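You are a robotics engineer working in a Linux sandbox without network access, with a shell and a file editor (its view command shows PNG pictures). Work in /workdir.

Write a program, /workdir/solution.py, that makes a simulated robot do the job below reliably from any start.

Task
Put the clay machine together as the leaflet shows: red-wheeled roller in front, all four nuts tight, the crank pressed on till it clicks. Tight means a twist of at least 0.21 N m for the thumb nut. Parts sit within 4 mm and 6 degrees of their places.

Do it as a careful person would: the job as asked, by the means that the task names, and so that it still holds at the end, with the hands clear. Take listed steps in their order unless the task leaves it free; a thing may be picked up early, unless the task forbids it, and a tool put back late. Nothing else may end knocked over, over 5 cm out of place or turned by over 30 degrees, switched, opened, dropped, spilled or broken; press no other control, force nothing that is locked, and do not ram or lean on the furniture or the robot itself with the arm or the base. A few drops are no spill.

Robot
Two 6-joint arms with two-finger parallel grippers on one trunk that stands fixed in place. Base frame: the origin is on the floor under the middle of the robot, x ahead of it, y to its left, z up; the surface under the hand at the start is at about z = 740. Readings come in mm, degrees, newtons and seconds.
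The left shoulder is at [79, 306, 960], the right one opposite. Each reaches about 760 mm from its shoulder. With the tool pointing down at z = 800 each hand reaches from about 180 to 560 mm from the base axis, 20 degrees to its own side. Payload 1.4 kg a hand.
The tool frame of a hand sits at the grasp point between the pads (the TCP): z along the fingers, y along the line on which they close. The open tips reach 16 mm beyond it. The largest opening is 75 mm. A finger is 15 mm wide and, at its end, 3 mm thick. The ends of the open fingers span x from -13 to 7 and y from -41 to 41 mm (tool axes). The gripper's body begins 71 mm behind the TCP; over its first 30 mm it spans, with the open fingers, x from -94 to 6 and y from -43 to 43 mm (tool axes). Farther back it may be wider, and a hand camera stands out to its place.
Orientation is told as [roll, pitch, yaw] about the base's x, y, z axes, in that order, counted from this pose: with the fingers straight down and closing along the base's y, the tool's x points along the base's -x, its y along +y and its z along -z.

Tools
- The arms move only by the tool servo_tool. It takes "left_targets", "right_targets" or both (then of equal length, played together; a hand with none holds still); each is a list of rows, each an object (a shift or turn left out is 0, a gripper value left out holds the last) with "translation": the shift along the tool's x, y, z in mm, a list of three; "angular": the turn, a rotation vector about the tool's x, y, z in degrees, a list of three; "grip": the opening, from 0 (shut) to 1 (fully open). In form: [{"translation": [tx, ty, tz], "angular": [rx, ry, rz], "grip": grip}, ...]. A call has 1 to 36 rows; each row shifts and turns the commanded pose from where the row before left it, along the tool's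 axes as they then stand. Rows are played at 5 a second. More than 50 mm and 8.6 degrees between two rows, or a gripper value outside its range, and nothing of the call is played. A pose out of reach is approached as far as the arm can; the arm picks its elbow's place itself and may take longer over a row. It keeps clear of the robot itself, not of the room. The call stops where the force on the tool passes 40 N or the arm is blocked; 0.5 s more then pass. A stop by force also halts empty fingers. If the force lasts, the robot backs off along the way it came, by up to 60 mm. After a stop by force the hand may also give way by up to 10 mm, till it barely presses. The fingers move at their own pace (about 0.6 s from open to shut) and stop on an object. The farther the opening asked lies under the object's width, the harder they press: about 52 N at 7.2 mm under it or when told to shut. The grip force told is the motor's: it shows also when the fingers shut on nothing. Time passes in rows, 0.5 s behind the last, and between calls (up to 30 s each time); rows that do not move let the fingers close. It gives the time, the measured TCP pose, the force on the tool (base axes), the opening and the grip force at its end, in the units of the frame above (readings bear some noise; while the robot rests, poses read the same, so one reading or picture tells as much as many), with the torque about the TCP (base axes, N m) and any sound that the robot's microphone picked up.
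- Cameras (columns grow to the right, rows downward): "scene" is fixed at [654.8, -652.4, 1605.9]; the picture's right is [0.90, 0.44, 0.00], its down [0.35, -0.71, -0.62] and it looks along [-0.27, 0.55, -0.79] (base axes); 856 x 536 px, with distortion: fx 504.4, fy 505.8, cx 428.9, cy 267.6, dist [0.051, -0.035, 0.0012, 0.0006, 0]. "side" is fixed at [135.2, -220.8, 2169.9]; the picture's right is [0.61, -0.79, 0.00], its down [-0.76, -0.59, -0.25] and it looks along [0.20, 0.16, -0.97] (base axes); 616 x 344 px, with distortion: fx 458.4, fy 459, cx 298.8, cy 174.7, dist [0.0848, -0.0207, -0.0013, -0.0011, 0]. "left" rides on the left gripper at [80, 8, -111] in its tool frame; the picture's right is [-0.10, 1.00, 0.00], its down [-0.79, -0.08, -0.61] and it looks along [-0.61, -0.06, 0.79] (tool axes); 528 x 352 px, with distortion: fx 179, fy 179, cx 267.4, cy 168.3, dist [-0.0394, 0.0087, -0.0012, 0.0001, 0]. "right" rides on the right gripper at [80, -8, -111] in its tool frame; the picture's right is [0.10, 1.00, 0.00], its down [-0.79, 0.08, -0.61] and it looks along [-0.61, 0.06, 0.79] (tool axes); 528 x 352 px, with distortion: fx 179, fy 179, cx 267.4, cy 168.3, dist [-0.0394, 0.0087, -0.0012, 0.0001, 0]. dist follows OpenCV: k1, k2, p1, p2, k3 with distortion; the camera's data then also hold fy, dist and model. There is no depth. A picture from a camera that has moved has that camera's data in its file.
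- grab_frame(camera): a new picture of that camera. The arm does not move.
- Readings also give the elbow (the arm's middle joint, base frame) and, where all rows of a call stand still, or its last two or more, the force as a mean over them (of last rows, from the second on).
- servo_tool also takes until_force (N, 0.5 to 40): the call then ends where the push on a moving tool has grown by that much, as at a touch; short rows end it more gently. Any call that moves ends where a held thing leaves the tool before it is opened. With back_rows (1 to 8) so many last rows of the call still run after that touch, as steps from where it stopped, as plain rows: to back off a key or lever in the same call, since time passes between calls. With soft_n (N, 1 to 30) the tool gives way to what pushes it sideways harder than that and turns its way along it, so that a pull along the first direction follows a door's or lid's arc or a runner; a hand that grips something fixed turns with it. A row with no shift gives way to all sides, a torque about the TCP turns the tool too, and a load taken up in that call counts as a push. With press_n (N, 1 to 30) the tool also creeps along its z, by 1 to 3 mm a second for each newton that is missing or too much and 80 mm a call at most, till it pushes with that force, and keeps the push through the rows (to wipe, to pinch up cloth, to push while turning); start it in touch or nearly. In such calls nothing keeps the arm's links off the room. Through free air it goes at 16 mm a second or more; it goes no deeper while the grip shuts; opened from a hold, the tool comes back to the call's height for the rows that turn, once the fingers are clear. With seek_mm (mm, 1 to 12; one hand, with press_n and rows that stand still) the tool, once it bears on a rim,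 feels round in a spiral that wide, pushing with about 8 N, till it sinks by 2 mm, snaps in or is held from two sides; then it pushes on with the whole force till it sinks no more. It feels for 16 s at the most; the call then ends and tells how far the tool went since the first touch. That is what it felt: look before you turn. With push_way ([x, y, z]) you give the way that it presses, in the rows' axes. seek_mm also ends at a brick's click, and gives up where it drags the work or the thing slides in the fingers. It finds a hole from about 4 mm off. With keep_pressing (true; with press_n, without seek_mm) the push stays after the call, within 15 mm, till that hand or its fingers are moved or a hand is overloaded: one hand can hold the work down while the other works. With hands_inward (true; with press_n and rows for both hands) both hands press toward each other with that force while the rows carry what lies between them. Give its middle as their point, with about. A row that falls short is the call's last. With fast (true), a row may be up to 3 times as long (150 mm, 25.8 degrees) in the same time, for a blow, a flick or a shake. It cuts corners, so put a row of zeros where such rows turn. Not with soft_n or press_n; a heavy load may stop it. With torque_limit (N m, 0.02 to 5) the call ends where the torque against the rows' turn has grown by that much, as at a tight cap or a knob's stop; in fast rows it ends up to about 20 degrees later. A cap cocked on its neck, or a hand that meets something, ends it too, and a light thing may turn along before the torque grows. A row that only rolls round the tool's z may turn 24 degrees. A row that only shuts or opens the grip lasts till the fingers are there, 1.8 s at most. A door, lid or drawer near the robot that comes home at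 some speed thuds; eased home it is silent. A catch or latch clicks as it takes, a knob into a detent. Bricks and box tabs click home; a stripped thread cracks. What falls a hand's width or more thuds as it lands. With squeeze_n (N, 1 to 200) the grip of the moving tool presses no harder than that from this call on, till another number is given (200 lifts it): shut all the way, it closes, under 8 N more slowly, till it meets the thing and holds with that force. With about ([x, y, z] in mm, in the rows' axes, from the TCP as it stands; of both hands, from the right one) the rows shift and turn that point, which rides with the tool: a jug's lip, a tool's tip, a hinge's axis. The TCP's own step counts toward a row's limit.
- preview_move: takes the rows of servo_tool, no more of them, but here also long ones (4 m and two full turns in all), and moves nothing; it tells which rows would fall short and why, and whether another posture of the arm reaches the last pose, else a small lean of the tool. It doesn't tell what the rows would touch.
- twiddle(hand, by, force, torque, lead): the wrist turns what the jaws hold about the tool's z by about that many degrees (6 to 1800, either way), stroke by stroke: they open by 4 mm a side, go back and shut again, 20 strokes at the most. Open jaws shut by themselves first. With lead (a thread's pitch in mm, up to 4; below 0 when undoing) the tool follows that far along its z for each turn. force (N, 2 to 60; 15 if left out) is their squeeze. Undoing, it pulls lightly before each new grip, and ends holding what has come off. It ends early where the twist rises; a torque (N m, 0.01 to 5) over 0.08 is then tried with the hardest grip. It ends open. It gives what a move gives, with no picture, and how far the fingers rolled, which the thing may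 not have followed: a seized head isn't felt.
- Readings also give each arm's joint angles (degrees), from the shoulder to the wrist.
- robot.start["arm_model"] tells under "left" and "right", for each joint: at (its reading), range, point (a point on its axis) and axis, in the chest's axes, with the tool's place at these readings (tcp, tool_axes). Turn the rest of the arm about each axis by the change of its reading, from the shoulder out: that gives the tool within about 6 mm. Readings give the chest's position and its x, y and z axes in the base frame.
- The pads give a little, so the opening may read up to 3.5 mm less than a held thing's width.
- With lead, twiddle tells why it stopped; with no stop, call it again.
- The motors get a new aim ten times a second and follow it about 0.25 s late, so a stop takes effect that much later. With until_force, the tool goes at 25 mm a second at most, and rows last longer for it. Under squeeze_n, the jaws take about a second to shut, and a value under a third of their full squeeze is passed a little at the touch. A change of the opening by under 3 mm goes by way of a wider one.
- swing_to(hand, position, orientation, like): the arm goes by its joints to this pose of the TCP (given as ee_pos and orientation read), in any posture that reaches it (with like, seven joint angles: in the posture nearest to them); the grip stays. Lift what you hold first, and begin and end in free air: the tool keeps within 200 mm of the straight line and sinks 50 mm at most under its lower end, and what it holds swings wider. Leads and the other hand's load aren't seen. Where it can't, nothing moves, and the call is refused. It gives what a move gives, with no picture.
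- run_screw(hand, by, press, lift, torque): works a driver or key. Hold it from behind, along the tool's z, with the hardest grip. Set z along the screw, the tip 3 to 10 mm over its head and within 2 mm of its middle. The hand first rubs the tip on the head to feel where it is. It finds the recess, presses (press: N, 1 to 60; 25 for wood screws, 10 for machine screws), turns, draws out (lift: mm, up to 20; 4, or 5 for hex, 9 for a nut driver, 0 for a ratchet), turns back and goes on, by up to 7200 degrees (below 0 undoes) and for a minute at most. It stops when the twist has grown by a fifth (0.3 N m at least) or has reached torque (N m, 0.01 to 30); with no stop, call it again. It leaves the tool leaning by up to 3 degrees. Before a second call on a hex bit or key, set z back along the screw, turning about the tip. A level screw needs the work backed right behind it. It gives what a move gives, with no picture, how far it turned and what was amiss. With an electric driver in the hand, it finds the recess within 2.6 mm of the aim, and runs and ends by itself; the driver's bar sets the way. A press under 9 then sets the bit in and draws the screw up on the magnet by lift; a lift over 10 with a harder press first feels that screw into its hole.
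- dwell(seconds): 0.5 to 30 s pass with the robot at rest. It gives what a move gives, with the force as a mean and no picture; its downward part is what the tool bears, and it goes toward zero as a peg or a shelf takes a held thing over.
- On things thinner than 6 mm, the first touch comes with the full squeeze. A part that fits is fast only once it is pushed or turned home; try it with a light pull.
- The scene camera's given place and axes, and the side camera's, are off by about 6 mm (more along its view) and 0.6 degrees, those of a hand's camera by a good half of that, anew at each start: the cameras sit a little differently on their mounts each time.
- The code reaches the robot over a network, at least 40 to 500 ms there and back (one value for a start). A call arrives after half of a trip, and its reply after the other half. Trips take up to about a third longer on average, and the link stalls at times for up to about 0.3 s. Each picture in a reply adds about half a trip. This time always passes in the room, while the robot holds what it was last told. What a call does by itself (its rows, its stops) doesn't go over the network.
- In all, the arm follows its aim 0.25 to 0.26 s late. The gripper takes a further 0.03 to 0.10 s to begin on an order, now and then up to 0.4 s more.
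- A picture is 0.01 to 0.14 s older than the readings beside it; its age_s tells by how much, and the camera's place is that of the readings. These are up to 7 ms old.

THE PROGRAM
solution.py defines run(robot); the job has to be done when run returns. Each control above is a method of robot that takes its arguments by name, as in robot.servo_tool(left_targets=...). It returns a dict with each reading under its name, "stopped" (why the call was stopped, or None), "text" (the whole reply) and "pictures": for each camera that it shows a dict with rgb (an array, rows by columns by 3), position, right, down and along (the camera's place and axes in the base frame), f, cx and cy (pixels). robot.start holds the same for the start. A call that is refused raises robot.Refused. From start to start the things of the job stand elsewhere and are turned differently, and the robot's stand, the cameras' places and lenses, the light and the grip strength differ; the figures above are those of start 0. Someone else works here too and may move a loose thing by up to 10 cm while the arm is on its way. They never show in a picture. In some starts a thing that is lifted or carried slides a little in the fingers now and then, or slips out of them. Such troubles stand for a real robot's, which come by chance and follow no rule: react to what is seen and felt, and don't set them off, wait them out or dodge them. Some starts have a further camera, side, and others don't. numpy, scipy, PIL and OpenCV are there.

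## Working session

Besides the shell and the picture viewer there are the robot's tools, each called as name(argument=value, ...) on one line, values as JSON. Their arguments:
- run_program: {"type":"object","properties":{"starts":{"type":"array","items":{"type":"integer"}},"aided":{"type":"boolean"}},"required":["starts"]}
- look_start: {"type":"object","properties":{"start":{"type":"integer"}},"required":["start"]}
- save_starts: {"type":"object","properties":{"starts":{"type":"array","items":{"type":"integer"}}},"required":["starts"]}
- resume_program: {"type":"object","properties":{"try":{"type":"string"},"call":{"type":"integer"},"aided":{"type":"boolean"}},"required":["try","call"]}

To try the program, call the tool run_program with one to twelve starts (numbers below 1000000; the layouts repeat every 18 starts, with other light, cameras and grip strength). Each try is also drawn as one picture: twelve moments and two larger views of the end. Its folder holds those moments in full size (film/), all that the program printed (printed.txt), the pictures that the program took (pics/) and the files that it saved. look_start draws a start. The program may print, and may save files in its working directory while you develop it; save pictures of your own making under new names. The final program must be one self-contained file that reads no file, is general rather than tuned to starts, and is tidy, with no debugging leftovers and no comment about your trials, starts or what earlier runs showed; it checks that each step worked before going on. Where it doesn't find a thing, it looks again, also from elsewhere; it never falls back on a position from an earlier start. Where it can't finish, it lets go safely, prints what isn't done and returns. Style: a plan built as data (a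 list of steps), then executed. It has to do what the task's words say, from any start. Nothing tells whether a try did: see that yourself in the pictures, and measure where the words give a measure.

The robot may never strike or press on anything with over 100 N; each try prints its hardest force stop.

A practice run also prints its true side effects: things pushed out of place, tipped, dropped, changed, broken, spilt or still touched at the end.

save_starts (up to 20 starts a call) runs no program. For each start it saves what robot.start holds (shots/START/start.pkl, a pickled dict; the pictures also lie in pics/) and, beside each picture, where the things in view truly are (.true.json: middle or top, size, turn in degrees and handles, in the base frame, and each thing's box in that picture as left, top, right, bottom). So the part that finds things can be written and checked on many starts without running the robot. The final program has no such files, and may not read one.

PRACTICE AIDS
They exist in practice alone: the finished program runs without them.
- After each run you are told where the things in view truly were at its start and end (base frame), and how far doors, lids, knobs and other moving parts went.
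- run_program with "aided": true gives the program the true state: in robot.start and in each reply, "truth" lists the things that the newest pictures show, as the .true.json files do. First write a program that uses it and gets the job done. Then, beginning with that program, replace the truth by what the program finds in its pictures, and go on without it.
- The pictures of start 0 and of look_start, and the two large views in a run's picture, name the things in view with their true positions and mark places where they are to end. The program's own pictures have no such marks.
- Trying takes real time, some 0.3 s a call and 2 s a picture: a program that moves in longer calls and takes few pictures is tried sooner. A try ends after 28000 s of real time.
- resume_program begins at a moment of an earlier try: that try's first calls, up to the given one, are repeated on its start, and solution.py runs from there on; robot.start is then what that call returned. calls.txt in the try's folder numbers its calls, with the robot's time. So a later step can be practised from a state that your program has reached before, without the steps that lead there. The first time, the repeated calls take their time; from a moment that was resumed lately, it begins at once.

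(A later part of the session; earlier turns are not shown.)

run_program(starts=[504,505,507,509,510,511,512,513,514,515,517,521], aided=true)

```text
start 504: the program ran to its end; ended at 2523 s after 881 calls; force stops 0; side effects: none; picture: runs/036_start504/film.png
truly, at the start (base frame, mm): crumb pan middle [394.0, -412.0, 750.0], turned -83.0 degrees; bearing block middle [362.0, 270.0, 754.0], turned -31.0 degrees; roller keeper middle [683.0, -199.0, 752.0], turned 172.0 degrees; tie bar middle [470.0, -375.0, 746.0], turned -92.0 degrees; bearing block middle [504.0, 146.0, 754.0], turned 70.0 degrees; roller keeper middle [670.0, 91.0, 752.0], turned 176.0 degrees; tie bar middle [513.0, -297.0, 746.0], turned 94.0 degrees; drive roller middle [380.0, -182.0, 760.0], turned 4.0 degrees; idle roller middle [440.0, -168.0, 760.0], turned 4.0 degrees; drive cover middle [555.0, 279.0, 791.0], turned 79.0 degrees; crank middle [609.0, -342.0, 750.0], turned -29.0 degrees; thumb nut middle [461.0, 215.0, 748.0], turned -126.0 degrees; thumb nut middle [330.0, 3.0, 748.0], turned -159.0 degrees; thumb nut middle [465.0, 85.0, 748.0], turned -23.0 degrees; thumb nut middle [610.0, 55.0, 748.0], turned -77.0 degrees; roller rest middle [411.0, -176.0, 747.0], turned -86.0 degrees
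truly, at the end (base frame, mm): crumb pan middle [560.0, -112.0, 758.0], turned 90.0 degrees; bearing block middle [560.0, -186.0, 814.0], turned 90.0 degrees; roller keeper middle [560.0, -35.0, 828.0], turned 90.0 degrees; tie bar middle [597.0, -110.0, 846.0], turned 90.0 degrees; bearing block middle [559.0, -36.0, 814.0], turned 90.0 degrees; roller keeper middle [561.0, -185.0, 828.0], turned 90.0 degrees; tie bar middle [524.0, -111.0, 846.0], turned 90.0 degrees; drive roller middle [546.0, -114.0, 812.0], turned -180.0 degrees; idle roller middle [573.0, -104.0, 812.0], turned 1.0 degrees; drive cover middle [561.0, -7.0, 799.0], turned -90.0 degrees; crank middle [547.0, -232.0, 787.0], turned 177.0 degrees; thumb nut middle [597.0, -185.0, 860.0], turned 142.0 degrees; thumb nut middle [523.0, -35.0, 860.0], turned 70.0 degrees; thumb nut middle [597.0, -35.0, 860.0], turned -95.0 degrees; thumb nut middle [523.0, -185.0, 860.0], turned -47.0 degrees; roller rest middle [411.0, -176.0, 747.0], turned -86.0 degrees
set the right bearing block on: the bearing block is not where it was
The clay machine is put together.

start 505: the program ran to its end; ended at 2590 s after 1001 calls; force stops 0; side effects: none; picture: runs/036_start505/film.png
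truly, at the start (base frame, mm): crumb pan middle [364.0, -328.0, 750.0], turned 112.0 degrees; bearing block middle [689.0, 193.0, 754.0], turned -169.0 degrees; roller keeper middle [490.0, 79.0, 752.0], turned 174.0 degrees; tie bar middle [496.0, -351.0, 746.0], turned 66.0 degrees; bearing block middle [534.0, 264.0, 754.0], turned 111.0 degrees; roller keeper middle [655.0, 60.0, 752.0], turned -89.0 degrees; tie bar middle [641.0, -265.0, 746.0], turned 24.0 degrees; drive roller middle [368.0, -111.0, 760.0], turned -14.0 degrees; idle roller middle [429.0, -115.0, 760.0], turned -14.0 degrees; drive cover middle [429.0, 224.0, 791.0], turned -138.0 degrees; crank middle [664.0, -400.0, 750.0], turned 12.0 degrees; thumb nut middle [345.0, 132.0, 748.0], turned -99.0 degrees; thumb nut middle [442.0, 61.0, 748.0], turned -84.0 degrees; thumb nut middle [566.0, 190.0, 748.0], turned -116.0 degrees; thumb nut middle [555.0, 107.0, 748.0], turned -100.0 degrees; roller rest middle [399.0, -115.0, 747.0], turned -104.0 degrees
truly, at the end (base frame, mm): crumb pan middle [561.0, -111.0, 758.0], turned -90.0 degrees; bearing block middle [559.0, -186.0, 814.0], turned -90.0 degrees; roller keeper middle [560.0, -36.0, 828.0], turned 90.0 degrees; tie bar middle [522.0, -111.0, 846.0], turned 90.0 degrees; bearing block middle [559.0, -35.0, 814.0], turned 90.0 degrees; roller keeper middle [559.0, -186.0, 828.0], turned -90.0 degrees; tie bar middle [597.0, -111.0, 846.0], turned 90.0 degrees; drive roller middle [546.0, -114.0, 812.0], turned 180.0 degrees; idle roller middle [573.0, -105.0, 812.0], turned 0.0 degrees; drive cover middle [561.0, -9.0, 799.0], turned -90.0 degrees; crank middle [547.0, -232.0, 787.0], turned 0.0 degrees; thumb nut middle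 [597.0, -185.0, 860.0], turned 110.0 degrees; thumb nut middle [597.0, -35.0, 860.0], turned -157.0 degrees; thumb nut middle [523.0, -185.0, 860.0], turned -156.0 degrees; thumb nut middle [523.0, -35.0, 860.0], turned -156.0 degrees
tighten the rear left nut: the nut does not come tight
The clay machine is put together.

start 507: the program ran to its end; ended at 1941 s after 713 calls; force stops 0; side effects: none; picture: runs/036_start507/film.png
truly, at the start (base frame, mm): crumb pan middle [441.0, 188.0, 750.0], turned 147.0 degrees; bearing block middle [32.0, 551.0, 754.0], turned 68.0 degrees; roller keeper middle [239.0, 696.0, 752.0], turned -180.0 degrees; tie bar middle [553.0, 406.0, 746.0], turned 94.0 degrees; bearing block middle [378.0, 633.0, 754.0], turned -160.0 degrees; roller keeper middle [169.0, 644.0, 752.0], turned -151.0 degrees; tie bar middle [586.0, 206.0, 746.0], turned 140.0 degrees; drive roller middle [259.0, 313.0, 760.0], turned 47.0 degrees; idle roller middle [293.0, 363.0, 760.0], turned 47.0 degrees; drive cover middle [132.0, 475.0, 791.0], turned -28.0 degrees; crank middle [648.0, 288.0, 750.0], turned 30.0 degrees; thumb nut middle [120.0, 562.0, 748.0], turned -6.0 degrees; thumb nut middle [182.0, 436.0, 748.0], turned -48.0 degrees; thumb nut middle [120.0, 734.0, 748.0], turned 99.0 degrees; thumb nut middle [282.0, 592.0, 748.0], turned -17.0 degrees; roller rest middle [277.0, 338.0, 747.0], turned -43.0 degrees
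truly, at the end (base frame, mm): crumb pan middle [402.0, 461.0, 758.0], turned 135.0 degrees; bearing block middle [456.0, 406.0, 814.0], turned -45.0 degrees; roller keeper middle [350.0, 512.0, 828.0], turned 135.0 degrees; tie bar middle [429.0, 486.0, 846.0], turned 135.0 degrees; bearing block middle [349.0, 513.0, 814.0], turned 135.0 degrees; roller keeper middle [457.0, 407.0, 828.0], turned 135.0 degrees; tie bar middle [376.0, 433.0, 846.0], turned 135.0 degrees; drive roller middle [395.0, 448.0, 812.0], turned -135.0 degrees; idle roller middle [408.0, 474.0, 812.0], turned 45.0 degrees; drive cover middle [331.0, 532.0, 799.0], turned -45.0 degrees; crank middle [479.0, 364.0, 787.0], turned -136.0 degrees; thumb nut middle [324.0, 486.0, 860.0], turned 176.0 degrees; thumb nut middle [430.0, 380.0, 860.0], turned -36.0 degrees; thumb nut middle [482.0, 433.0, 860.0], turned 73.0 degrees; thumb nut middle [376.0, 539.0, 860.0], turned 46.0 degrees; roller rest middle [277.0, 337.0, 747.0], turned -43.0 degrees
The clay machine is put together.

start 509: the program ran to its end; ended at 2638 s after 883 calls; force stops 0; side effects: none; picture: runs/036_start509/film.png
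truly, at the start (base frame, mm): crumb pan middle [386.0, -314.0, 750.0], turned -149.0 degrees; bearing block middle [521.0, 402.0, 754.0], turned 66.0 degrees; roller keeper middle [432.0, 139.0, 752.0], turned 118.0 degrees; tie bar middle [488.0, -282.0, 746.0], turned -87.0 degrees; bearing block middle [454.0, 257.0, 754.0], turned 80.0 degrees; roller keeper middle [494.0, 328.0, 752.0], turned -95.0 degrees; tie bar middle [545.0, -243.0, 746.0], turned 77.0 degrees; drive roller middle [371.0, -39.0, 760.0], turned 13.0 degrees; idle roller middle [427.0, -15.0, 760.0], turned 13.0 degrees; drive cover middle [737.0, 368.0, 791.0], turned 52.0 degrees; crank middle [637.0, -300.0, 750.0], turned 28.0 degrees; thumb nut middle [320.0, 243.0, 748.0], turned -82.0 degrees; thumb nut middle [334.0, 154.0, 748.0], turned 129.0 degrees; thumb nut middle [570.0, 219.0, 748.0], turned 109.0 degrees; thumb nut middle [584.0, 167.0, 748.0], turned -164.0 degrees; roller rest middle [400.0, -28.0, 747.0], turned -76.0 degrees
truly, at the end (base frame, mm): crumb pan middle [561.0, -12.0, 758.0], turned -90.0 degrees; bearing block middle [560.0, -85.0, 814.0], turned 90.0 degrees; roller keeper middle [560.0, 65.0, 828.0], turned 90.0 degrees; tie bar middle [523.0, -10.0, 846.0], turned 90.0 degrees; bearing block middle [559.0, 65.0, 814.0], turned 90.0 degrees; roller keeper middle [560.0, -85.0, 828.0], turned -90.0 degrees; tie bar middle [597.0, -10.0, 846.0], turned 90.0 degrees; drive roller middle [546.0, -13.0, 812.0], turned 180.0 degrees; idle roller middle [573.0, -3.0, 812.0], turned 0.0 degrees; drive cover middle [561.0, 91.0, 799.0], turned -90.0 degrees; crank middle [544.0, -131.0, 787.0], turned 180.0 degrees; thumb nut middle [523.0, -85.0, 860.0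], turned 133.0 degrees; thumb nut middle [597.0, -85.0, 860.0], turned -36.0 degrees; thumb nut middle [523.0, 65.0, 860.0], turned 61.0 degrees; thumb nut middle [597.0, 65.0, 860.0], turned -141.0 degrees
The clay machine is put together.

start 510: the program ran to its end; ended at 2233 s after 817 calls; force stops 0; side effects: none; picture: runs/036_start510/film.png
truly, at the start (base frame, mm): crumb pan middle [335.0, -418.0, 750.0], turned -78.0 degrees; bearing block middle [599.0, 87.0, 754.0], turned -82.0 degrees; roller keeper middle [614.0, -8.0, 752.0], turned 7.0 degrees; tie bar middle [421.0, -308.0, 746.0], turned 99.0 degrees; bearing block middle [436.0, 272.0, 754.0], turned 6.0 degrees; roller keeper middle [656.0, -215.0, 752.0], turned -171.0 degrees; tie bar middle [510.0, -372.0, 746.0], turned -88.0 degrees; drive roller middle [289.0, -128.0, 760.0], turned -5.0 degrees; idle roller middle [349.0, -122.0, 760.0], turned -5.0 degrees; drive cover middle [499.0, 89.0, 791.0], turned -114.0 degrees; crank middle [673.0, -354.0, 750.0], turned -13.0 degrees; thumb nut middle [321.0, 129.0, 748.0], turned -111.0 degrees; thumb nut middle [270.0, 42.0, 748.0], turned -95.0 degrees; thumb nut middle [491.0, 214.0, 748.0], turned -110.0 degrees; thumb nut middle [535.0, 155.0, 748.0], turned -62.0 degrees; roller rest middle [320.0, -126.0, 747.0], turned -95.0 degrees
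truly, at the end (base frame, mm): crumb pan middle [511.0, -110.0, 758.0], turned 90.0 degrees; bearing block middle [510.0, -185.0, 814.0], turned 90.0 degrees; roller keeper middle [509.0, -35.0, 828.0], turned 90.0 degrees; tie bar middle [547.0, -111.0, 846.0], turned -90.0 degrees; bearing block middle [509.0, -35.0, 814.0], turned 90.0 degrees; roller keeper middle [510.0, -185.0, 828.0], turned 90.0 degrees; tie bar middle [474.0, -109.0, 846.0], turned -90.0 degrees; drive roller middle [496.0, -113.0, 812.0], turned -180.0 degrees; idle roller middle [523.0, -104.0, 812.0], turned 0.0 degrees; drive cover middle [511.0, -8.0, 799.0], turned -90.0 degrees; crank middle [498.0, -231.0, 787.0], turned 0.0 degrees; thumb nut middle [547.0, -185.0, 860.0], turned 76.0 degrees; thumb nut middle [547.0, -35.0, 860.0], turned 101.0 degrees; thumb nut middle [473.0, -185.0, 860.0], turned -178.0 degrees; thumb nut middle [473.0, -35.0, 860.0], turned -147.0 degrees; roller rest middle [320.0, -126.0, 747.0], turned -95.0 degrees
set the front tie bar on: the tie bar is not where it was
The clay machine is put together.

start 511: the program ran to its end; ended at 2545 s after 970 calls; force stops 0; side effects: none; picture: runs/036_start511/film.png
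truly, at the start (base frame, mm): crumb pan middle [332.0, -360.0, 750.0], turned 84.0 degrees; bearing block middle [301.0, 276.0, 754.0], turned -160.0 degrees; roller keeper middle [430.0, 202.0, 752.0], turned -139.0 degrees; tie bar middle [597.0, -170.0, 746.0], turned -143.0 degrees; bearing block middle [495.0, 395.0, 754.0], turned 71.0 degrees; roller keeper middle [635.0, 53.0, 752.0], turned 176.0 degrees; tie bar middle [397.0, -240.0, 746.0], turned -93.0 degrees; drive roller middle [317.0, -8.0, 760.0], turned -4.0 degrees; idle roller middle [377.0, -1.0, 760.0], turned -4.0 degrees; drive cover middle [640.0, 306.0, 791.0], turned 24.0 degrees; crank middle [531.0, -299.0, 750.0], turned -23.0 degrees; thumb nut middle [430.0, 280.0, 748.0], turned -97.0 degrees; thumb nut middle [296.0, 155.0, 748.0], turned -9.0 degrees; thumb nut middle [480.0, 320.0, 748.0], turned -68.0 degrees; thumb nut middle [546.0, 270.0, 748.0], turned -67.0 degrees; roller rest middle [348.0, -6.0, 747.0], turned -94.0 degrees
truly, at the end (base frame, mm): crumb pan middle [511.0, -11.0, 758.0], turned -90.0 degrees; bearing block middle [510.0, -86.0, 814.0], turned 90.0 degrees; roller keeper middle [511.0, 66.0, 828.0], turned -90.0 degrees; tie bar middle [547.0, -11.0, 846.0], turned -89.0 degrees; bearing block middle [511.0, 65.0, 814.0], turned 90.0 degrees; roller keeper middle [510.0, -85.0, 828.0], turned 90.0 degrees; tie bar middle [472.0, -11.0, 846.0], turned -90.0 degrees; drive roller middle [497.0, -13.0, 812.0], turned 180.0 degrees; idle roller middle [524.0, -5.0, 812.0], turned 180.0 degrees; drive cover middle [509.0, 94.0, 799.0], turned -90.0 degrees; crank middle [496.0, -131.0, 787.0], turned 178.0 degrees; thumb nut middle [547.0, -85.0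, 860.0], turned -166.0 degrees; thumb nut middle [473.0, 65.0, 860.0], turned -120.0 degrees; thumb nut middle [473.0, -85.0, 860.0], turned -155.0 degrees; thumb nut middle [547.0, 65.0, 860.0], turned -126.0 degrees; stepping stone middle [550.0, -585.0, 747.0], turned -90.0 degrees
set the rear tie bar on: the tie bar is not where it was
start the rear right nut: the left arm cannot reach there
start the rear right nut: the left arm cannot reach there
start the front right nut: the left arm cannot reach there
The clay machine is put together.

start 512: the program ran to its end; ended at 2857 s after 967 calls; force stops 0; side effects: none; picture: runs/036_start512/film.png
truly, at the start (base frame, mm): crumb pan middle [342.0, -382.0, 750.0], turned -85.0 degrees; bearing block middle [385.0, 182.0, 754.0], turned 76.0 degrees; roller keeper middle [480.0, -83.0, 754.0], turned -156.0 degrees; tie bar middle [443.0, -447.0, 746.0], turned 59.0 degrees; bearing block middle [433.0, 30.0, 754.0], turned -39.0 degrees; roller keeper middle [618.0, 201.0, 752.0], turned -1.0 degrees; tie bar middle [528.0, -415.0, 746.0], turned -94.0 degrees; drive roller middle [326.0, -152.0, 760.0], turned 1.0 degrees; idle roller middle [386.0, -141.0, 760.0], turned 1.0 degrees; drive cover middle [416.0, 117.0, 791.0], turned 78.0 degrees; crank middle [615.0, -282.0, 750.0], turned 32.0 degrees; thumb nut middle [448.0, 235.0, 748.0], turned -66.0 degrees; thumb nut middle [345.0, 8.0, 748.0], turned -63.0 degrees; thumb nut middle [543.0, 129.0, 748.0], turned -95.0 degrees; thumb nut middle [608.0, 97.0, 748.0], turned -73.0 degrees; roller rest middle [357.0, -148.0, 747.0], turned -89.0 degrees
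truly, at the end (base frame, mm): crumb pan middle [559.0, -110.0, 758.0], turned 90.0 degrees; bearing block middle [559.0, -185.0, 814.0], turned 90.0 degrees; roller keeper middle [560.0, -35.0, 828.0], turned -90.0 degrees; tie bar middle [523.0, -110.0, 846.0], turned 90.0 degrees; bearing block middle [560.0, -35.0, 814.0], turned -90.0 degrees; roller keeper middle [560.0, -185.0, 828.0], turned -90.0 degrees; tie bar middle [596.0, -110.0, 846.0], turned 90.0 degrees; drive roller middle [546.0, -113.0, 812.0], turned 180.0 degrees; idle roller middle [573.0, -104.0, 812.0], turned -180.0 degrees; drive cover middle [561.0, -6.0, 799.0], turned -90.0 degrees; crank middle [546.0, -231.0, 787.0], turned 174.0 degrees; thumb nut middle [523.0, -185.0, 860.0], turned -160.0 degrees; thumb nut middle [597.0, -35.0, 860.0], turned -143.0 degrees; thumb nut middle [597.0, -185.0, 860.0], turned -178.0 degrees; thumb nut middle [523.0, -35.0, 860.0], turned -152.0 degrees; roller rest middle [357.0, -148.0, 747.0], turned -89.0 degrees
set the drive cover on: the drive cover has slipped out of the fingers
set the left roller keeper on: the right arm cannot reach there
The clay machine is put together.

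start 513: the program ran to its end; ended at 2425 s after 895 calls; force stops 0; side effects: none; picture: runs/036_start513/film.png
truly, at the start (base frame, mm): crumb pan middle [364.0, -396.0, 750.0], turned 93.0 degrees; bearing block middle [445.0, 43.0, 754.0], turned -96.0 degrees; roller keeper middle [675.0, -115.0, 752.0], turned 140.0 degrees; tie bar middle [560.0, -300.0, 746.0], turned 176.0 degrees; bearing block middle [539.0, 269.0, 754.0], turned 99.0 degrees; roller keeper middle [610.0, -2.0, 752.0], turned -97.0 degrees; tie bar middle [495.0, -474.0, 746.0], turned 98.0 degrees; drive roller middle [349.0, -175.0, 760.0], turned -10.0 degrees; idle roller middle [410.0, -175.0, 760.0], turned -10.0 degrees; drive cover middle [652.0, 137.0, 791.0], turned 12.0 degrees; crank middle [634.0, -466.0, 750.0], turned 26.0 degrees; thumb nut middle [402.0, 169.0, 748.0], turned -62.0 degrees; thumb nut middle [476.0, -64.0, 748.0], turned -100.0 degrees; thumb nut middle [474.0, 204.0, 748.0], turned -55.0 degrees; thumb nut middle [590.0, 68.0, 748.0], turned -116.0 degrees; roller rest middle [380.0, -176.0, 747.0], turned -100.0 degrees
truly, at the end (base frame, mm): crumb pan middle [561.0, -159.0, 758.0], turned -90.0 degrees; bearing block middle [560.0, -85.0, 814.0], turned -90.0 degrees; roller keeper middle [560.0, -235.0, 828.0], turned 90.0 degrees; tie bar middle [523.0, -161.0, 846.0], turned -90.0 degrees; bearing block middle [559.0, -236.0, 814.0], turned 90.0 degrees; roller keeper middle [559.0, -85.0, 828.0], turned -90.0 degrees; tie bar middle [597.0, -160.0, 846.0], turned -90.0 degrees; drive roller middle [546.0, -163.0, 812.0], turned 180.0 degrees; idle roller middle [573.0, -155.0, 812.0], turned 0.0 degrees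; drive cover middle [560.0, -59.0, 799.0], turned -91.0 degrees; crank middle [545.0, -281.0, 787.0], turned 179.0 degrees; thumb nut middle [523.0, -85.0, 860.0], turned 178.0 degrees; thumb nut middle [597.0, -85.0, 860.0], turned -135.0 degrees; thumb nut middle [523.0, -235.0, 860.0], turned -152.0 degrees; thumb nut middle [597.0, -235.0, 860.0], turned -172.0 degrees; roller rest middle [379.0, -176.0, 747.0], turned -100.0 degrees
set the left bearing block on: the bearing block is not where it was
The clay machine is put together.

start 514: the program ran to its end; ended at 2598 s after 853 calls; force stops 0; side effects: none; picture: runs/036_start514/film.png
truly, at the start (base frame, mm): crumb pan middle [321.0, -152.0, 750.0], turned 173.0 degrees; bearing block middle [639.0, 338.0, 754.0], turned -20.0 degrees; roller keeper middle [624.0, 135.0, 752.0], turned 133.0 degrees; tie bar middle [476.0, -197.0, 746.0], turned -115.0 degrees; bearing block middle [368.0, 263.0, 754.0], turned -179.0 degrees; roller keeper middle [518.0, 349.0, 752.0], turned 112.0 degrees; tie bar middle [659.0, -51.0, 746.0], turned 88.0 degrees; drive roller middle [306.0, 22.0, 760.0], turned 8.0 degrees; idle roller middle [364.0, 41.0, 760.0], turned 8.0 degrees; drive cover middle [525.0, 279.0, 791.0], turned -96.0 degrees; crank middle [633.0, -195.0, 750.0], turned -11.0 degrees; thumb nut middle [308.0, 432.0, 748.0], turned -15.0 degrees; thumb nut middle [294.0, 207.0, 748.0], turned 31.0 degrees; thumb nut middle [557.0, 421.0, 748.0], turned -167.0 degrees; thumb nut middle [563.0, 206.0, 748.0], turned -103.0 degrees; stepping stone middle [550.0, -535.0, 747.0], turned -90.0 degrees
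truly, at the end (base frame, mm): crumb pan middle [511.0, 40.0, 758.0], turned 90.0 degrees; bearing block middle [509.0, -36.0, 814.0], turned -90.0 degrees; roller keeper middle [510.0, -36.0, 828.0], turned 90.0 degrees; tie bar middle [547.0, 40.0, 846.0], turned -90.0 degrees; bearing block middle [509.0, 115.0, 814.0], turned 90.0 degrees; roller keeper middle [510.0, 115.0, 828.0], turned 90.0 degrees; tie bar middle [474.0, 40.0, 846.0], turned 90.0 degrees; drive roller middle [496.0, 37.0, 812.0], turned -180.0 degrees; idle roller middle [523.0, 46.0, 812.0], turned 0.0 degrees; drive cover middle [511.0, 141.0, 799.0], turned -90.0 degrees; crank middle [495.0, -81.0, 787.0], turned 180.0 degrees; thumb nut middle [473.0, -35.0, 860.0], turned 151.0 degrees; thumb nut middle [547.0, -35.0, 860.0], turned -94.0 degrees; thumb nut middle [473.0, 115.0, 860.0], turned 170.0 degrees; thumb nut middle [547.0, 115.0, 860.0], turned -35.0 degrees; stepping stone middle [550.0, -535.0, 747.0], turned -90.0 degrees
set the rear tie bar on: the right arm was stopped (stopped in row 10 (right hand): the held thing left the tool; the command
The clay machine is put together.

start 515: the program ran to its end; ended at 2186 s after 762 calls; force stops 0; side effects: none; picture: runs/036_start515/film.png
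truly, at the start (base frame, mm): crumb pan middle [315.0, -83.0, 750.0], turned -116.0 degrees; bearing block middle [433.0, 353.0, 754.0], turned -95.0 degrees; roller keeper middle [623.0, 226.0, 752.0], turned -20.0 degrees; tie bar middle [483.0, -285.0, 746.0], turned -61.0 degrees; bearing block middle [550.0, 437.0, 754.0], turned 73.0 degrees; roller keeper middle [312.0, 495.0, 752.0], turned 168.0 degrees; tie bar middle [585.0, 8.0, 746.0], turned 84.0 degrees; drive roller middle [306.0, 117.0, 760.0], turned 9.0 degrees; idle roller middle [363.0, 137.0, 760.0], turned 9.0 degrees; drive cover middle [417.0, 492.0, 791.0], turned 13.0 degrees; crank middle [464.0, -20.0, 750.0], turned -6.0 degrees; thumb nut middle [318.0, 391.0, 748.0], turned 38.0 degrees; thumb nut middle [322.0, 307.0, 748.0], turned -77.0 degrees; thumb nut middle [638.0, 414.0, 748.0], turned -110.0 degrees; thumb nut middle [526.0, 373.0, 748.0], turned -76.0 degrees; roller rest middle [335.0, 126.0, 747.0], turned -81.0 degrees
truly, at the end (base frame, mm): crumb pan middle [511.0, 141.0, 758.0], turned -90.0 degrees; bearing block middle [509.0, 215.0, 814.0], turned -90.0 degrees; roller keeper middle [510.0, 64.0, 828.0], turned -90.0 degrees; tie bar middle [546.0, 141.0, 846.0], turned -90.0 degrees; bearing block middle [509.0, 64.0, 814.0], turned 90.0 degrees; roller keeper middle [510.0, 215.0, 828.0], turned 90.0 degrees; tie bar middle [474.0, 141.0, 846.0], turned 90.0 degrees; drive roller middle [496.0, 137.0, 812.0], turned -180.0 degrees; idle roller middle [523.0, 147.0, 812.0], turned 0.0 degrees; drive cover middle [510.0, 243.0, 799.0], turned -90.0 degrees; crank middle [496.0, 19.0, 787.0], turned 179.0 degrees; thumb nut middle [473.0, 215.0, 860.0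], turned -113.0 degrees; thumb nut middle [473.0, 65.0, 860.0], turned -11.0 degrees; thumb nut middle [547.0, 65.0, 860.0], turned -135.0 degrees; thumb nut middle [547.0, 215.0, 860.0], turned -98.0 degrees; stepping stone middle [550.0, -435.0, 747.0], turned -90.0 degrees
The clay machine is put together.

start 517: the program ran to its end; ended at 2221 s after 792 calls; force stops 0; side effects: none; picture: runs/036_start517/film.png
truly, at the start (base frame, mm): crumb pan middle [362.0, -458.0, 750.0], turned -33.0 degrees; bearing block middle [646.0, 185.0, 754.0], turned -28.0 degrees; roller keeper middle [616.0, -45.0, 752.0], turned 4.0 degrees; tie bar middle [540.0, -405.0, 746.0], turned 176.0 degrees; bearing block middle [388.0, 208.0, 754.0], turned -13.0 degrees; roller keeper middle [546.0, 143.0, 752.0], turned -58.0 degrees; tie bar middle [457.0, -213.0, 746.0], turned -19.0 degrees; drive roller middle [310.0, -69.0, 760.0], turned 13.0 degrees; idle roller middle [366.0, -45.0, 760.0], turned 13.0 degrees; drive cover middle [638.0, 290.0, 791.0], turned 22.0 degrees; crank middle [557.0, -328.0, 750.0], turned -33.0 degrees; thumb nut middle [288.0, 229.0, 748.0], turned 100.0 degrees; thumb nut middle [389.0, 92.0, 748.0], turned -89.0 degrees; thumb nut middle [492.0, 320.0, 748.0], turned -121.0 degrees; thumb nut middle [638.0, 102.0, 748.0], turned -70.0 degrees; roller rest middle [339.0, -58.0, 747.0], turned -77.0 degrees
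truly, at the end (base frame, mm): crumb pan middle [509.0, -60.0, 758.0], turned 90.0 degrees; bearing block middle [511.0, -136.0, 814.0], turned -90.0 degrees; roller keeper middle [511.0, -135.0, 828.0], turned -90.0 degrees; tie bar middle [473.0, -60.0, 846.0], turned -90.0 degrees; bearing block middle [511.0, 16.0, 814.0], turned 90.0 degrees; roller keeper middle [510.0, 15.0, 828.0], turned -90.0 degrees; tie bar middle [547.0, -61.0, 846.0], turned 89.0 degrees; drive roller middle [497.0, -63.0, 812.0], turned 180.0 degrees; idle roller middle [524.0, -54.0, 812.0], turned 0.0 degrees; drive cover middle [510.0, 43.0, 799.0], turned -90.0 degrees; crank middle [497.0, -181.0, 787.0], turned 176.0 degrees; thumb nut middle [547.0, -135.0, 860.0], turned -28.0 degrees; thumb nut middle [547.0, 15.0, 860.0], turned -135.0 degrees; thumb nut middle [473.0, 15.0, 860.0], turned -136.0 degrees; thumb nut middle [473.0, -135.0, 860.0], turned -156.0 degrees
The clay machine is put together.

start 521: the program ran to its end; ended at 2263 s after 870 calls; force stops 0; side effects: none; picture: runs/036_start521/film.png
truly, at the start (base frame, mm): crumb pan middle [372.0, -422.0, 750.0], turned 63.0 degrees; bearing block middle [442.0, 149.0, 754.0], turned -88.0 degrees; roller keeper middle [415.0, 231.0, 752.0], turned -51.0 degrees; tie bar middle [490.0, -276.0, 746.0], turned -89.0 degrees; bearing block middle [544.0, 158.0, 754.0], turned -155.0 degrees; roller keeper middle [659.0, 342.0, 752.0], turned -103.0 degrees; tie bar middle [532.0, -241.0, 746.0], turned -94.0 degrees; drive roller middle [344.0, -85.0, 760.0], turned -9.0 degrees; idle roller middle [405.0, -84.0, 760.0], turned -9.0 degrees; drive cover middle [387.0, 342.0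, 791.0], turned -136.0 degrees; crank middle [642.0, -275.0, 750.0], turned 13.0 degrees; thumb nut middle [328.0, 260.0, 748.0], turned -103.0 degrees; thumb nut middle [332.0, 83.0, 748.0], turned -102.0 degrees; thumb nut middle [684.0, 274.0, 748.0], turned 9.0 degrees; thumb nut middle [650.0, 143.0, 748.0], turned 61.0 degrees; roller rest middle [375.0, -86.0, 747.0], turned -99.0 degrees
truly, at the end (base frame, mm): crumb pan middle [561.0, -62.0, 758.0], turned 90.0 degrees; bearing block middle [560.0, -136.0, 814.0], turned -90.0 degrees; roller keeper middle [560.0, 15.0, 828.0], turned -90.0 degrees; tie bar middle [523.0, -60.0, 846.0], turned -90.0 degrees; bearing block middle [560.0, 15.0, 814.0], turned -90.0 degrees; roller keeper middle [560.0, -135.0, 828.0], turned -89.0 degrees; tie bar middle [597.0, -60.0, 846.0], turned -89.0 degrees; drive roller middle [546.0, -63.0, 812.0], turned -180.0 degrees; idle roller middle [573.0, -52.0, 812.0], turned 0.0 degrees; drive cover middle [559.0, 41.0, 799.0], turned -90.0 degrees; crank middle [545.0, -181.0, 787.0], turned 180.0 degrees; thumb nut middle [597.0, -135.0, 860.0], turned 151.0 degrees; thumb nut middle [523.0, 15.0, 860.0], turned 0.0 degrees; thumb nut middle [523.0, -135.0, 860.0], turned -77.0 degrees; thumb nut middle [597.0, 15.0, 860.0], turned 10.0 degrees
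The clay machine is put together.
```

```bash
cd /workdir; for d in runs/036*; do echo "== $d"; cut -c1-150 $d/printed.txt; done
```

```text
== runs/036_start504
set the right bearing block on: the bearing block is not where it was
The clay machine is put together.
== runs/036_start505
tighten the rear left nut: the nut does not come tight
The clay machine is put together.
== runs/036_start507
The clay machine is put together.
== runs/036_start509
The clay machine is put together.
== runs/036_start510
set the front tie bar on: the tie bar is not where it was
The clay machine is put together.
== runs/036_start511
set the rear tie bar on: the tie bar is not where it was
start the rear right nut: the left arm cannot reach there
start the rear right nut: the left arm cannot reach there
start the front right nut: the left arm cannot reach there
The clay machine is put together.
== runs/036_start512
set the drive cover on: the drive cover has slipped out of the fingers
set the left roller keeper on: the right arm cannot reach there
The clay machine is put together.
== runs/036_start513
set the left bearing block on: the bearing block is not where it was
The clay machine is put together.
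== runs/036_start514
set the rear tie bar on: the right arm was stopped (stopped in row 10 (right hand): the held thing left the tool; the command
The clay machine is put together.
== runs/036_start515
The clay machine is put together.
== runs/036_start517
The clay machine is put together.
== runs/036_start521
The clay machine is put together.
```

```bash
cd /workdir; for d in runs/036*; do echo "== $d $(grep -h ' tight ' $d/said.txt | awk '{printf "%.2f/%.2f ", $3, $4}') $(grep -h ' press ' $d/said.txt | grep -c snap) $(grep -h '  hang ' $d/said.txt | sed 's/.*hang//' | tr '\n' ' ')"; done; grep -v "over \|checkpoint" runs/036_start511/said.txt | tail -32 | cut -c1-170; grep -v "over \|checkpoint" runs/036_start505/said.txt | tail -24 | cut -c1-170;  grep -v "over \|checkpoint" runs/036_start512/said.txt | sed -n 14,40p | cut -c1-170; cat dev/strokes.py; ls -la runs/036_start505
```

```text
== runs/036_start504 0.00/0.73 0.00/0.63 0.00/0.38 0.00/0.63  1  0.53 151 [-0.07  2.8  -0.04 -0.02  0.04  0.11] 
== runs/036_start505 0.00/0.56 0.00/0.64 0.00/0.72 0.00/0.54  1  0.47 149 [-0.12  3.21 -0.7   0.2  -3.17  0.04]  0.44 153 [-0.    2.71 -0.17  0.08 -4.52  0.05] 
== runs/036_start507 0.00/0.55 0.00/0.53 0.00/0.68 0.00/0.59  1  0.54 39 [ 0.39  3.16  0.27 -0.04  7.22  0.05] 
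== runs/036_start509 0.00/0.68 0.00/0.55 0.00/0.78 0.00/0.57  1  0.36 152 [-0.07  0.06  0.22 -0.15  3.11 -0.05] 
== runs/036_start510 0.00/0.58 0.00/0.43 0.00/0.48 0.00/0.53  1  0.48 155 [-0.43  0.44 -0.21 -0.06 -1.63 -0.09] 
== runs/036_start511 0.00/0.63 0.00/0.49 0.16/0.58 0.00/0.54  1  0.54 150 [-0.09  3.71  0.05 -0.05  0.47  0.05] 
== runs/036_start512 0.00/0.59 0.00/0.29 0.00/0.40 0.00/0.43  1  0.45 154 [-0.16  3.   -0.59  0.06  0.7   0.03] 
== runs/036_start513 0.00/0.52 0.07/0.44 0.00/0.34 0.00/0.31  1  0.45 151 [ 0.26  3.42 -0.52  0.14  1.33  0.22] 
== runs/036_start514 0.00/0.46 0.00/0.62 0.00/0.53 0.00/0.57  1  0.46 154 [-0.37  0.1  -0.52 -0.02  6.4  -0.19]  0.44 150 [-0.14  0.07 -0.81  0.02  4.82 -0.03] 
== runs/036_start515 0.00/0.57 0.00/0.56 0.03/0.67 0.00/0.39  1  0.44 155 [-0.43  3.2  -0.55  0.2   0.86  0.04] 
== runs/036_start517 0.00/0.86 0.00/0.43 0.00/0.62 0.00/0.65  1  0.41 156 [-0.46  1.93  0.45 -0.04  0.09 -0.08] 
== runs/036_start521 0.00/0.63 0.00/0.53 0.00/0.42 0.00/0.48  1  0.47 147 [-0.39  0.94  0.5  -0.18  5.15 -0.08]  0.50 151 [-0.15  4.37 -0.26 -0.06  0.82  0.14] 
[302] set the rear tie bar on tie bar right cost 1.8 az -90 pitch 37.5 [0.  0.  1.5] None
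[307] SETBACK set the rear tie bar on the tie bar is not where it was
[311] set the rear tie bar on tie bar right cost 1.8 az 90 pitch 37.5 [0.  0.  1.5] None
[323]    height 0
[328]    seen 0.68 123 [-0.48 -0.5   2.01 -0.67 -0.24 -0.15]
[328] set the front tie bar on tie bar right cost 0.0 az -90 pitch 22.5 [0.  0.  1.5] None
[341]    height 0
[346]    seen 0.73 154 [-0.36 -0.35 -0.71 -0.86  0.11 -0.16]
[346] start the rear left nut thumb nut left cost 0.3 az 0 pitch 30.0 [0. 0. 3.] None
[365]    seen 0.69 75 [ 0.13 -0.22  0.26 -0.04 -0.97 -0.  ]
[495]    tight 0.0 0.63
[495] start the front left nut thumb nut left cost 0.0 az 0 pitch 22.5 [0. 0. 3.] None
[517]    seen 0.70 69 [ 0.03 -0.38  0.72  0.48 -0.7   0.  ]
[619]    tight 0.0 0.49
[619] start the rear right nut thumb nut left cost 2.8 az 0 pitch 45.0 [0. 0. 3.] None
[640] SETBACK start the rear right nut the left arm cannot reach there
[648] start the rear right nut thumb nut left cost 3.4 az 0 pitch 45.0 [0. 0. 3.] None
[672] SETBACK start the rear right nut the left arm cannot reach there
[680] start the rear right nut thumb nut left cost 3.7 az 0 pitch 22.5 [0. 0. 3.] [405.25  97.44 740.     0.     0.    60.  ]
[695] start the rear right nut thumb nut right cost 0.2 az 0 pitch 22.5 [0. 0. 3.] None
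[716]    seen 0.77 67 [-0.23  0.65  0.85  0.31 -0.44 -0.  ]
[811]    tight 0.1644407253550071 0.58
[811] start the front right nut thumb nut left cost 0.7 az 0 pitch 37.5 [0. 0. 3.] None
[825] SETBACK start the front right nut the left arm cannot reach there
[833] start the front right nut thumb nut left cost 1.3 az 0 pitch 37.5 [0. 0. 3.] None
[850]    seen 0.68 77 [ 0.64  0.01 -0.07 -0.41 -0.59  0.  ]
[928]    tight 0.0 0.54
[928] press the crank on crank right cost 2.0 az 0 pitch 22.5 [ 25. -23.  -6.] None
[942]    press 1 [-0.44  2.02 -0.21  0.04  0.08 -0.01] 5.1  None
[943]    press 5 [-0.66  6.55 -0.22  0.59  0.01  0.01] 5.1 snap None
[946] let the crank hang straight down right 1.5366282637179056 90 30.0
[949]    hang 0.54 150 [-0.09  3.71  0.05 -0.05  0.47  0.05]
[325]    seen 0.68 123 [-0.45 -0.19  0.09  0.37 -0.09 -0.08]
[325] set the front tie bar on tie bar right cost 0.2 az -90 pitch 22.5 [0.  0.  1.5] None
[337]    height 0
[342]    seen 0.72 161 [ 0.11 -0.05  0.17 -0.51  1.12  0.05]
[342] start the rear left nut thumb nut right cost 0.8 az 0 pitch 37.5 [0. 0. 3.] None
[359]    seen 0.65 76 [-0.1   0.72  0.66  0.17 -0.59 -0.  ]
[531] SETBACK tighten the rear left nut the nut does not come tight
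[558]    tight 0.0 0.565
[558] start the front left nut thumb nut left cost 0.3 az 0 pitch 30.0 [0. 0. 3.] None
[574]    seen 0.75 72 [-0.1   0.16  0.55 -0.01 -0.65  0.  ]
[707]    tight 0.0 0.64
[707] start the rear right nut thumb nut right cost 0.4 az 0 pitch 30.0 [0. 0. 3.] None
[725]    seen 0.72 71 [ 0.57 -0.02 -0.08  0.26  0.12  0.  ]
[830]    tight 0.0 0.72
[830] start the front right nut thumb nut left cost 3.4 az 0 pitch 22.5 [0. 0. 3.] [459.6   75.04 740.     0.     0.    30.  ]
[847] start the front right nut thumb nut right cost 0.0 az 0 pitch 22.5 [0. 0. 3.] None
[867]    seen 0.70 68 [ 0.22  0.52  0.14 -0.03 -0.79 -0.  ]
[947]    tight 0.0 0.54
[947] press the crank on crank right cost 3.4 az 0 pitch 37.5 [ 25. -23.  -6.] None
[962]    press 1 [ 0.35  2.99 -0.6  -0.34 -0.01  0.03] 4.8  None
[963]    press 5 [ 0.6   5.56 -0.04  0.11 -0.2   0.38] 4.8 snap None
[966] let the crank hang straight down right 1.5366282637179116 90 30.0
[969]    hang 0.47 149 [-0.12  3.21 -0.7   0.2  -3.17  0.04]
[976]    hang 0.44 153 [-0.    2.71 -0.17  0.08 -4.52  0.05]
[89]    seen 0.61 263 [-0.77 -1.01 50.9  -0.69 -0.13  0.07]
[92]    seen 0.65 168 [-0.77 -0.92 51.18 -0.72  0.05  0.21]
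[99]    seen 0.69 145 [ 0.4   1.13  1.91  0.22 -0.23 -0.19]
[99] set the right bearing block on bearing block right cost 3.0 az 180 pitch 37.5 [0. 0. 4.] None
[112]    height 0
[114]    lower 1 [-1.03 -0.3  50.07  0.01  0.45 -0.14]
[115]    lower 2 [ 0.28 -0.37 50.72  0.16  0.2  -0.01]
[116]    lower 3 [-0.28 -0.64 49.93  0.01  0.36  0.03]
[117]    lower 4 [ 0.33  0.2  50.59  0.31  0.21 -0.05]
[118]    lower 5 [-0.19  0.4  49.73  0.22  0.36 -0.23]
[119]    lower 6 [ 0.4   0.38 50.64  0.39  0.21 -0.1 ]
[120]    lower 7 [-0.05 -0.21 50.09  0.28  0.35 -0.13]
[124]    seen 0.64 187 [-0.9  -0.71 51.08  0.07  0.29  0.1 ]
[127]    seen 0.61 256 [-0.4  -0.98 52.02 -0.43 -0.32  0.49]
[130]    seen 0.57 212 [-1.07 -0.24 50.94  0.38  0.24  0.  ]
[137]    seen 0.67 138 [0.45 0.24 1.87 0.09 0.18 0.25]
[137] lay the red-wheeled roller in front drive roller right cost 0.8 az 90 pitch 22.5 [ 0.  0. -8.] None
[150]    height 0
[156]    seen 0.57 145 [ 1.48  0.06  1.14 -1.31  0.    0.2 ]
[156] lay the blue-wheeled roller behind it idle roller right cost 1.4 az 90 pitch 30.0 [ 0.  0. -7.] None
[169]    height 15
[174]    seen 0.58 137 [ 0.33 -0.63 -0.03 -0.58  0.   -0.11]
[231]    rim [ 4.94 13.48  6.2   0.34 -0.75 -0.01]
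[234]    height 0
[238]    seen 0.60 181 [ 1.05  0.86 -1.17 -0.84  0.1   0.28]
[238] set the left roller keeper on roller keeper right cost 1.8 az 0 pitch 30.0 [0. 0. 0.] None
[251] SETBACK set the left roller keeper on the right arm cannot reach there
exec(open('/workdir/dev/lg.py').read())
for d in sorted(glob.glob('runs/'+sys.argv[1])):
    st,L=pickle.load(open(d+'/log.pkl','rb')); seq=[]; out=[]; M=[]
    for r in L+[dict(tag='')]:
        if 'stroke' in r: seq.append(r['stroke'])
        if r['tag']=='tighten' and 'miss' in r: M.append(r['miss'])
        if r['tag']!='tighten' and seq:
            k=max([i for i,s in enumerate(seq) if s[2]<.15 and not s[3]]+[0])
            out.append('%dx%d=%d:'%(k+1,np.median([s[0] for s in seq]),sum(s[0] for s in seq[:k+1]))+' '.join('%d%s%.2f'%(s[0],'!' if s[3] else '/',s[2]) for s in seq[k+1:])); seq=[]
    M=np.array(M); print(d[-3:],'retries',(np.linalg.norm(M-EZ,axis=1)>5).sum(),'/',len(M)); print('   ',*out,sep='\n    ')
total 72396
drwxr-xr-x   4 agent agent     4096 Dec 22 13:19 .
drwxr-xr-x 134 agent agent     4096 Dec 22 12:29 ..
-rw-r--r--   1 agent agent    23139 Jan  1  1970 calls.txt
-rw-r--r--   1 agent agent  3156038 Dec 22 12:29 ck_0.pkl
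-rw-r--r--   1 agent agent   147729 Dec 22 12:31 ck_1.pkl
-rw-r--r--   1 agent agent   198119 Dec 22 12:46 ck_10.pkl
-rw-r--r--   1 agent agent   202644 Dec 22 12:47 ck_11.pkl
-rw-r--r--   1 agent agent   206509 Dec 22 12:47 ck_12.pkl
-rw-r--r--   1 agent agent   208656 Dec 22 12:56 ck_13.pkl
-rw-r--r--   1 agent agent   212630 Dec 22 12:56 ck_14.pkl
-rw-r--r--   1 agent agent   213571 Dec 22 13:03 ck_15.pkl
-rw-r--r--   1 agent agent   216586 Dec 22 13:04 ck_16.pkl
-rw-r--r--   1 agent agent   217575 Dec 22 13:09 ck_17.pkl
-rw-r--r--   1 agent agent   225414 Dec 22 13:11 ck_18.pkl
-rw-r--r--   1 agent agent   226629 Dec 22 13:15 ck_19.pkl
-rw-r--r--   1 agent agent   151874 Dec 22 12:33 ck_2.pkl
-rw-r--r--   1 agent agent   230372 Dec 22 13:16 ck_20.pkl
-rw-r--r--   1 agent agent   232220 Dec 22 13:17 ck_21.pkl
-rw-r--r--   1 agent agent   159398 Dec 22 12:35 ck_3.pkl
-rw-r--r--   1 agent agent   166978 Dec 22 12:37 ck_4.pkl
-rw-r--r--   1 agent agent   171503 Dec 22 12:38 ck_5.pkl
-rw-r--r--   1 agent agent   176021 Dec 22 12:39 ck_6.pkl
-rw-r--r--   1 agent agent   179741 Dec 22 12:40 ck_7.pkl
-rw-r--r--   1 agent agent   182964 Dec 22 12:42 ck_8.pkl
-rw-r--r--   1 agent agent   193594 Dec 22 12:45 ck_9.pkl
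-rw-r--r--   1 agent agent   234725 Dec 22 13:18 ck_end.pkl
drwxr-xr-x   2 agent agent     4096 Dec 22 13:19 film
-rw-r--r--   1 agent agent  1430264 Jan  1  1970 film.png
-rw-r--r--   1 agent agent 64942147 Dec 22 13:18 log.pkl
drwxr-xr-x   2 agent agent    12288 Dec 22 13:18 pics
-rw-r--r--   1 agent agent       89 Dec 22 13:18 printed.txt
-rw-r--r--   1 agent agent     9744 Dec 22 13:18 said.txt
-rw-r--r--   1 agent agent   129159 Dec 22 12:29 solution.py
```

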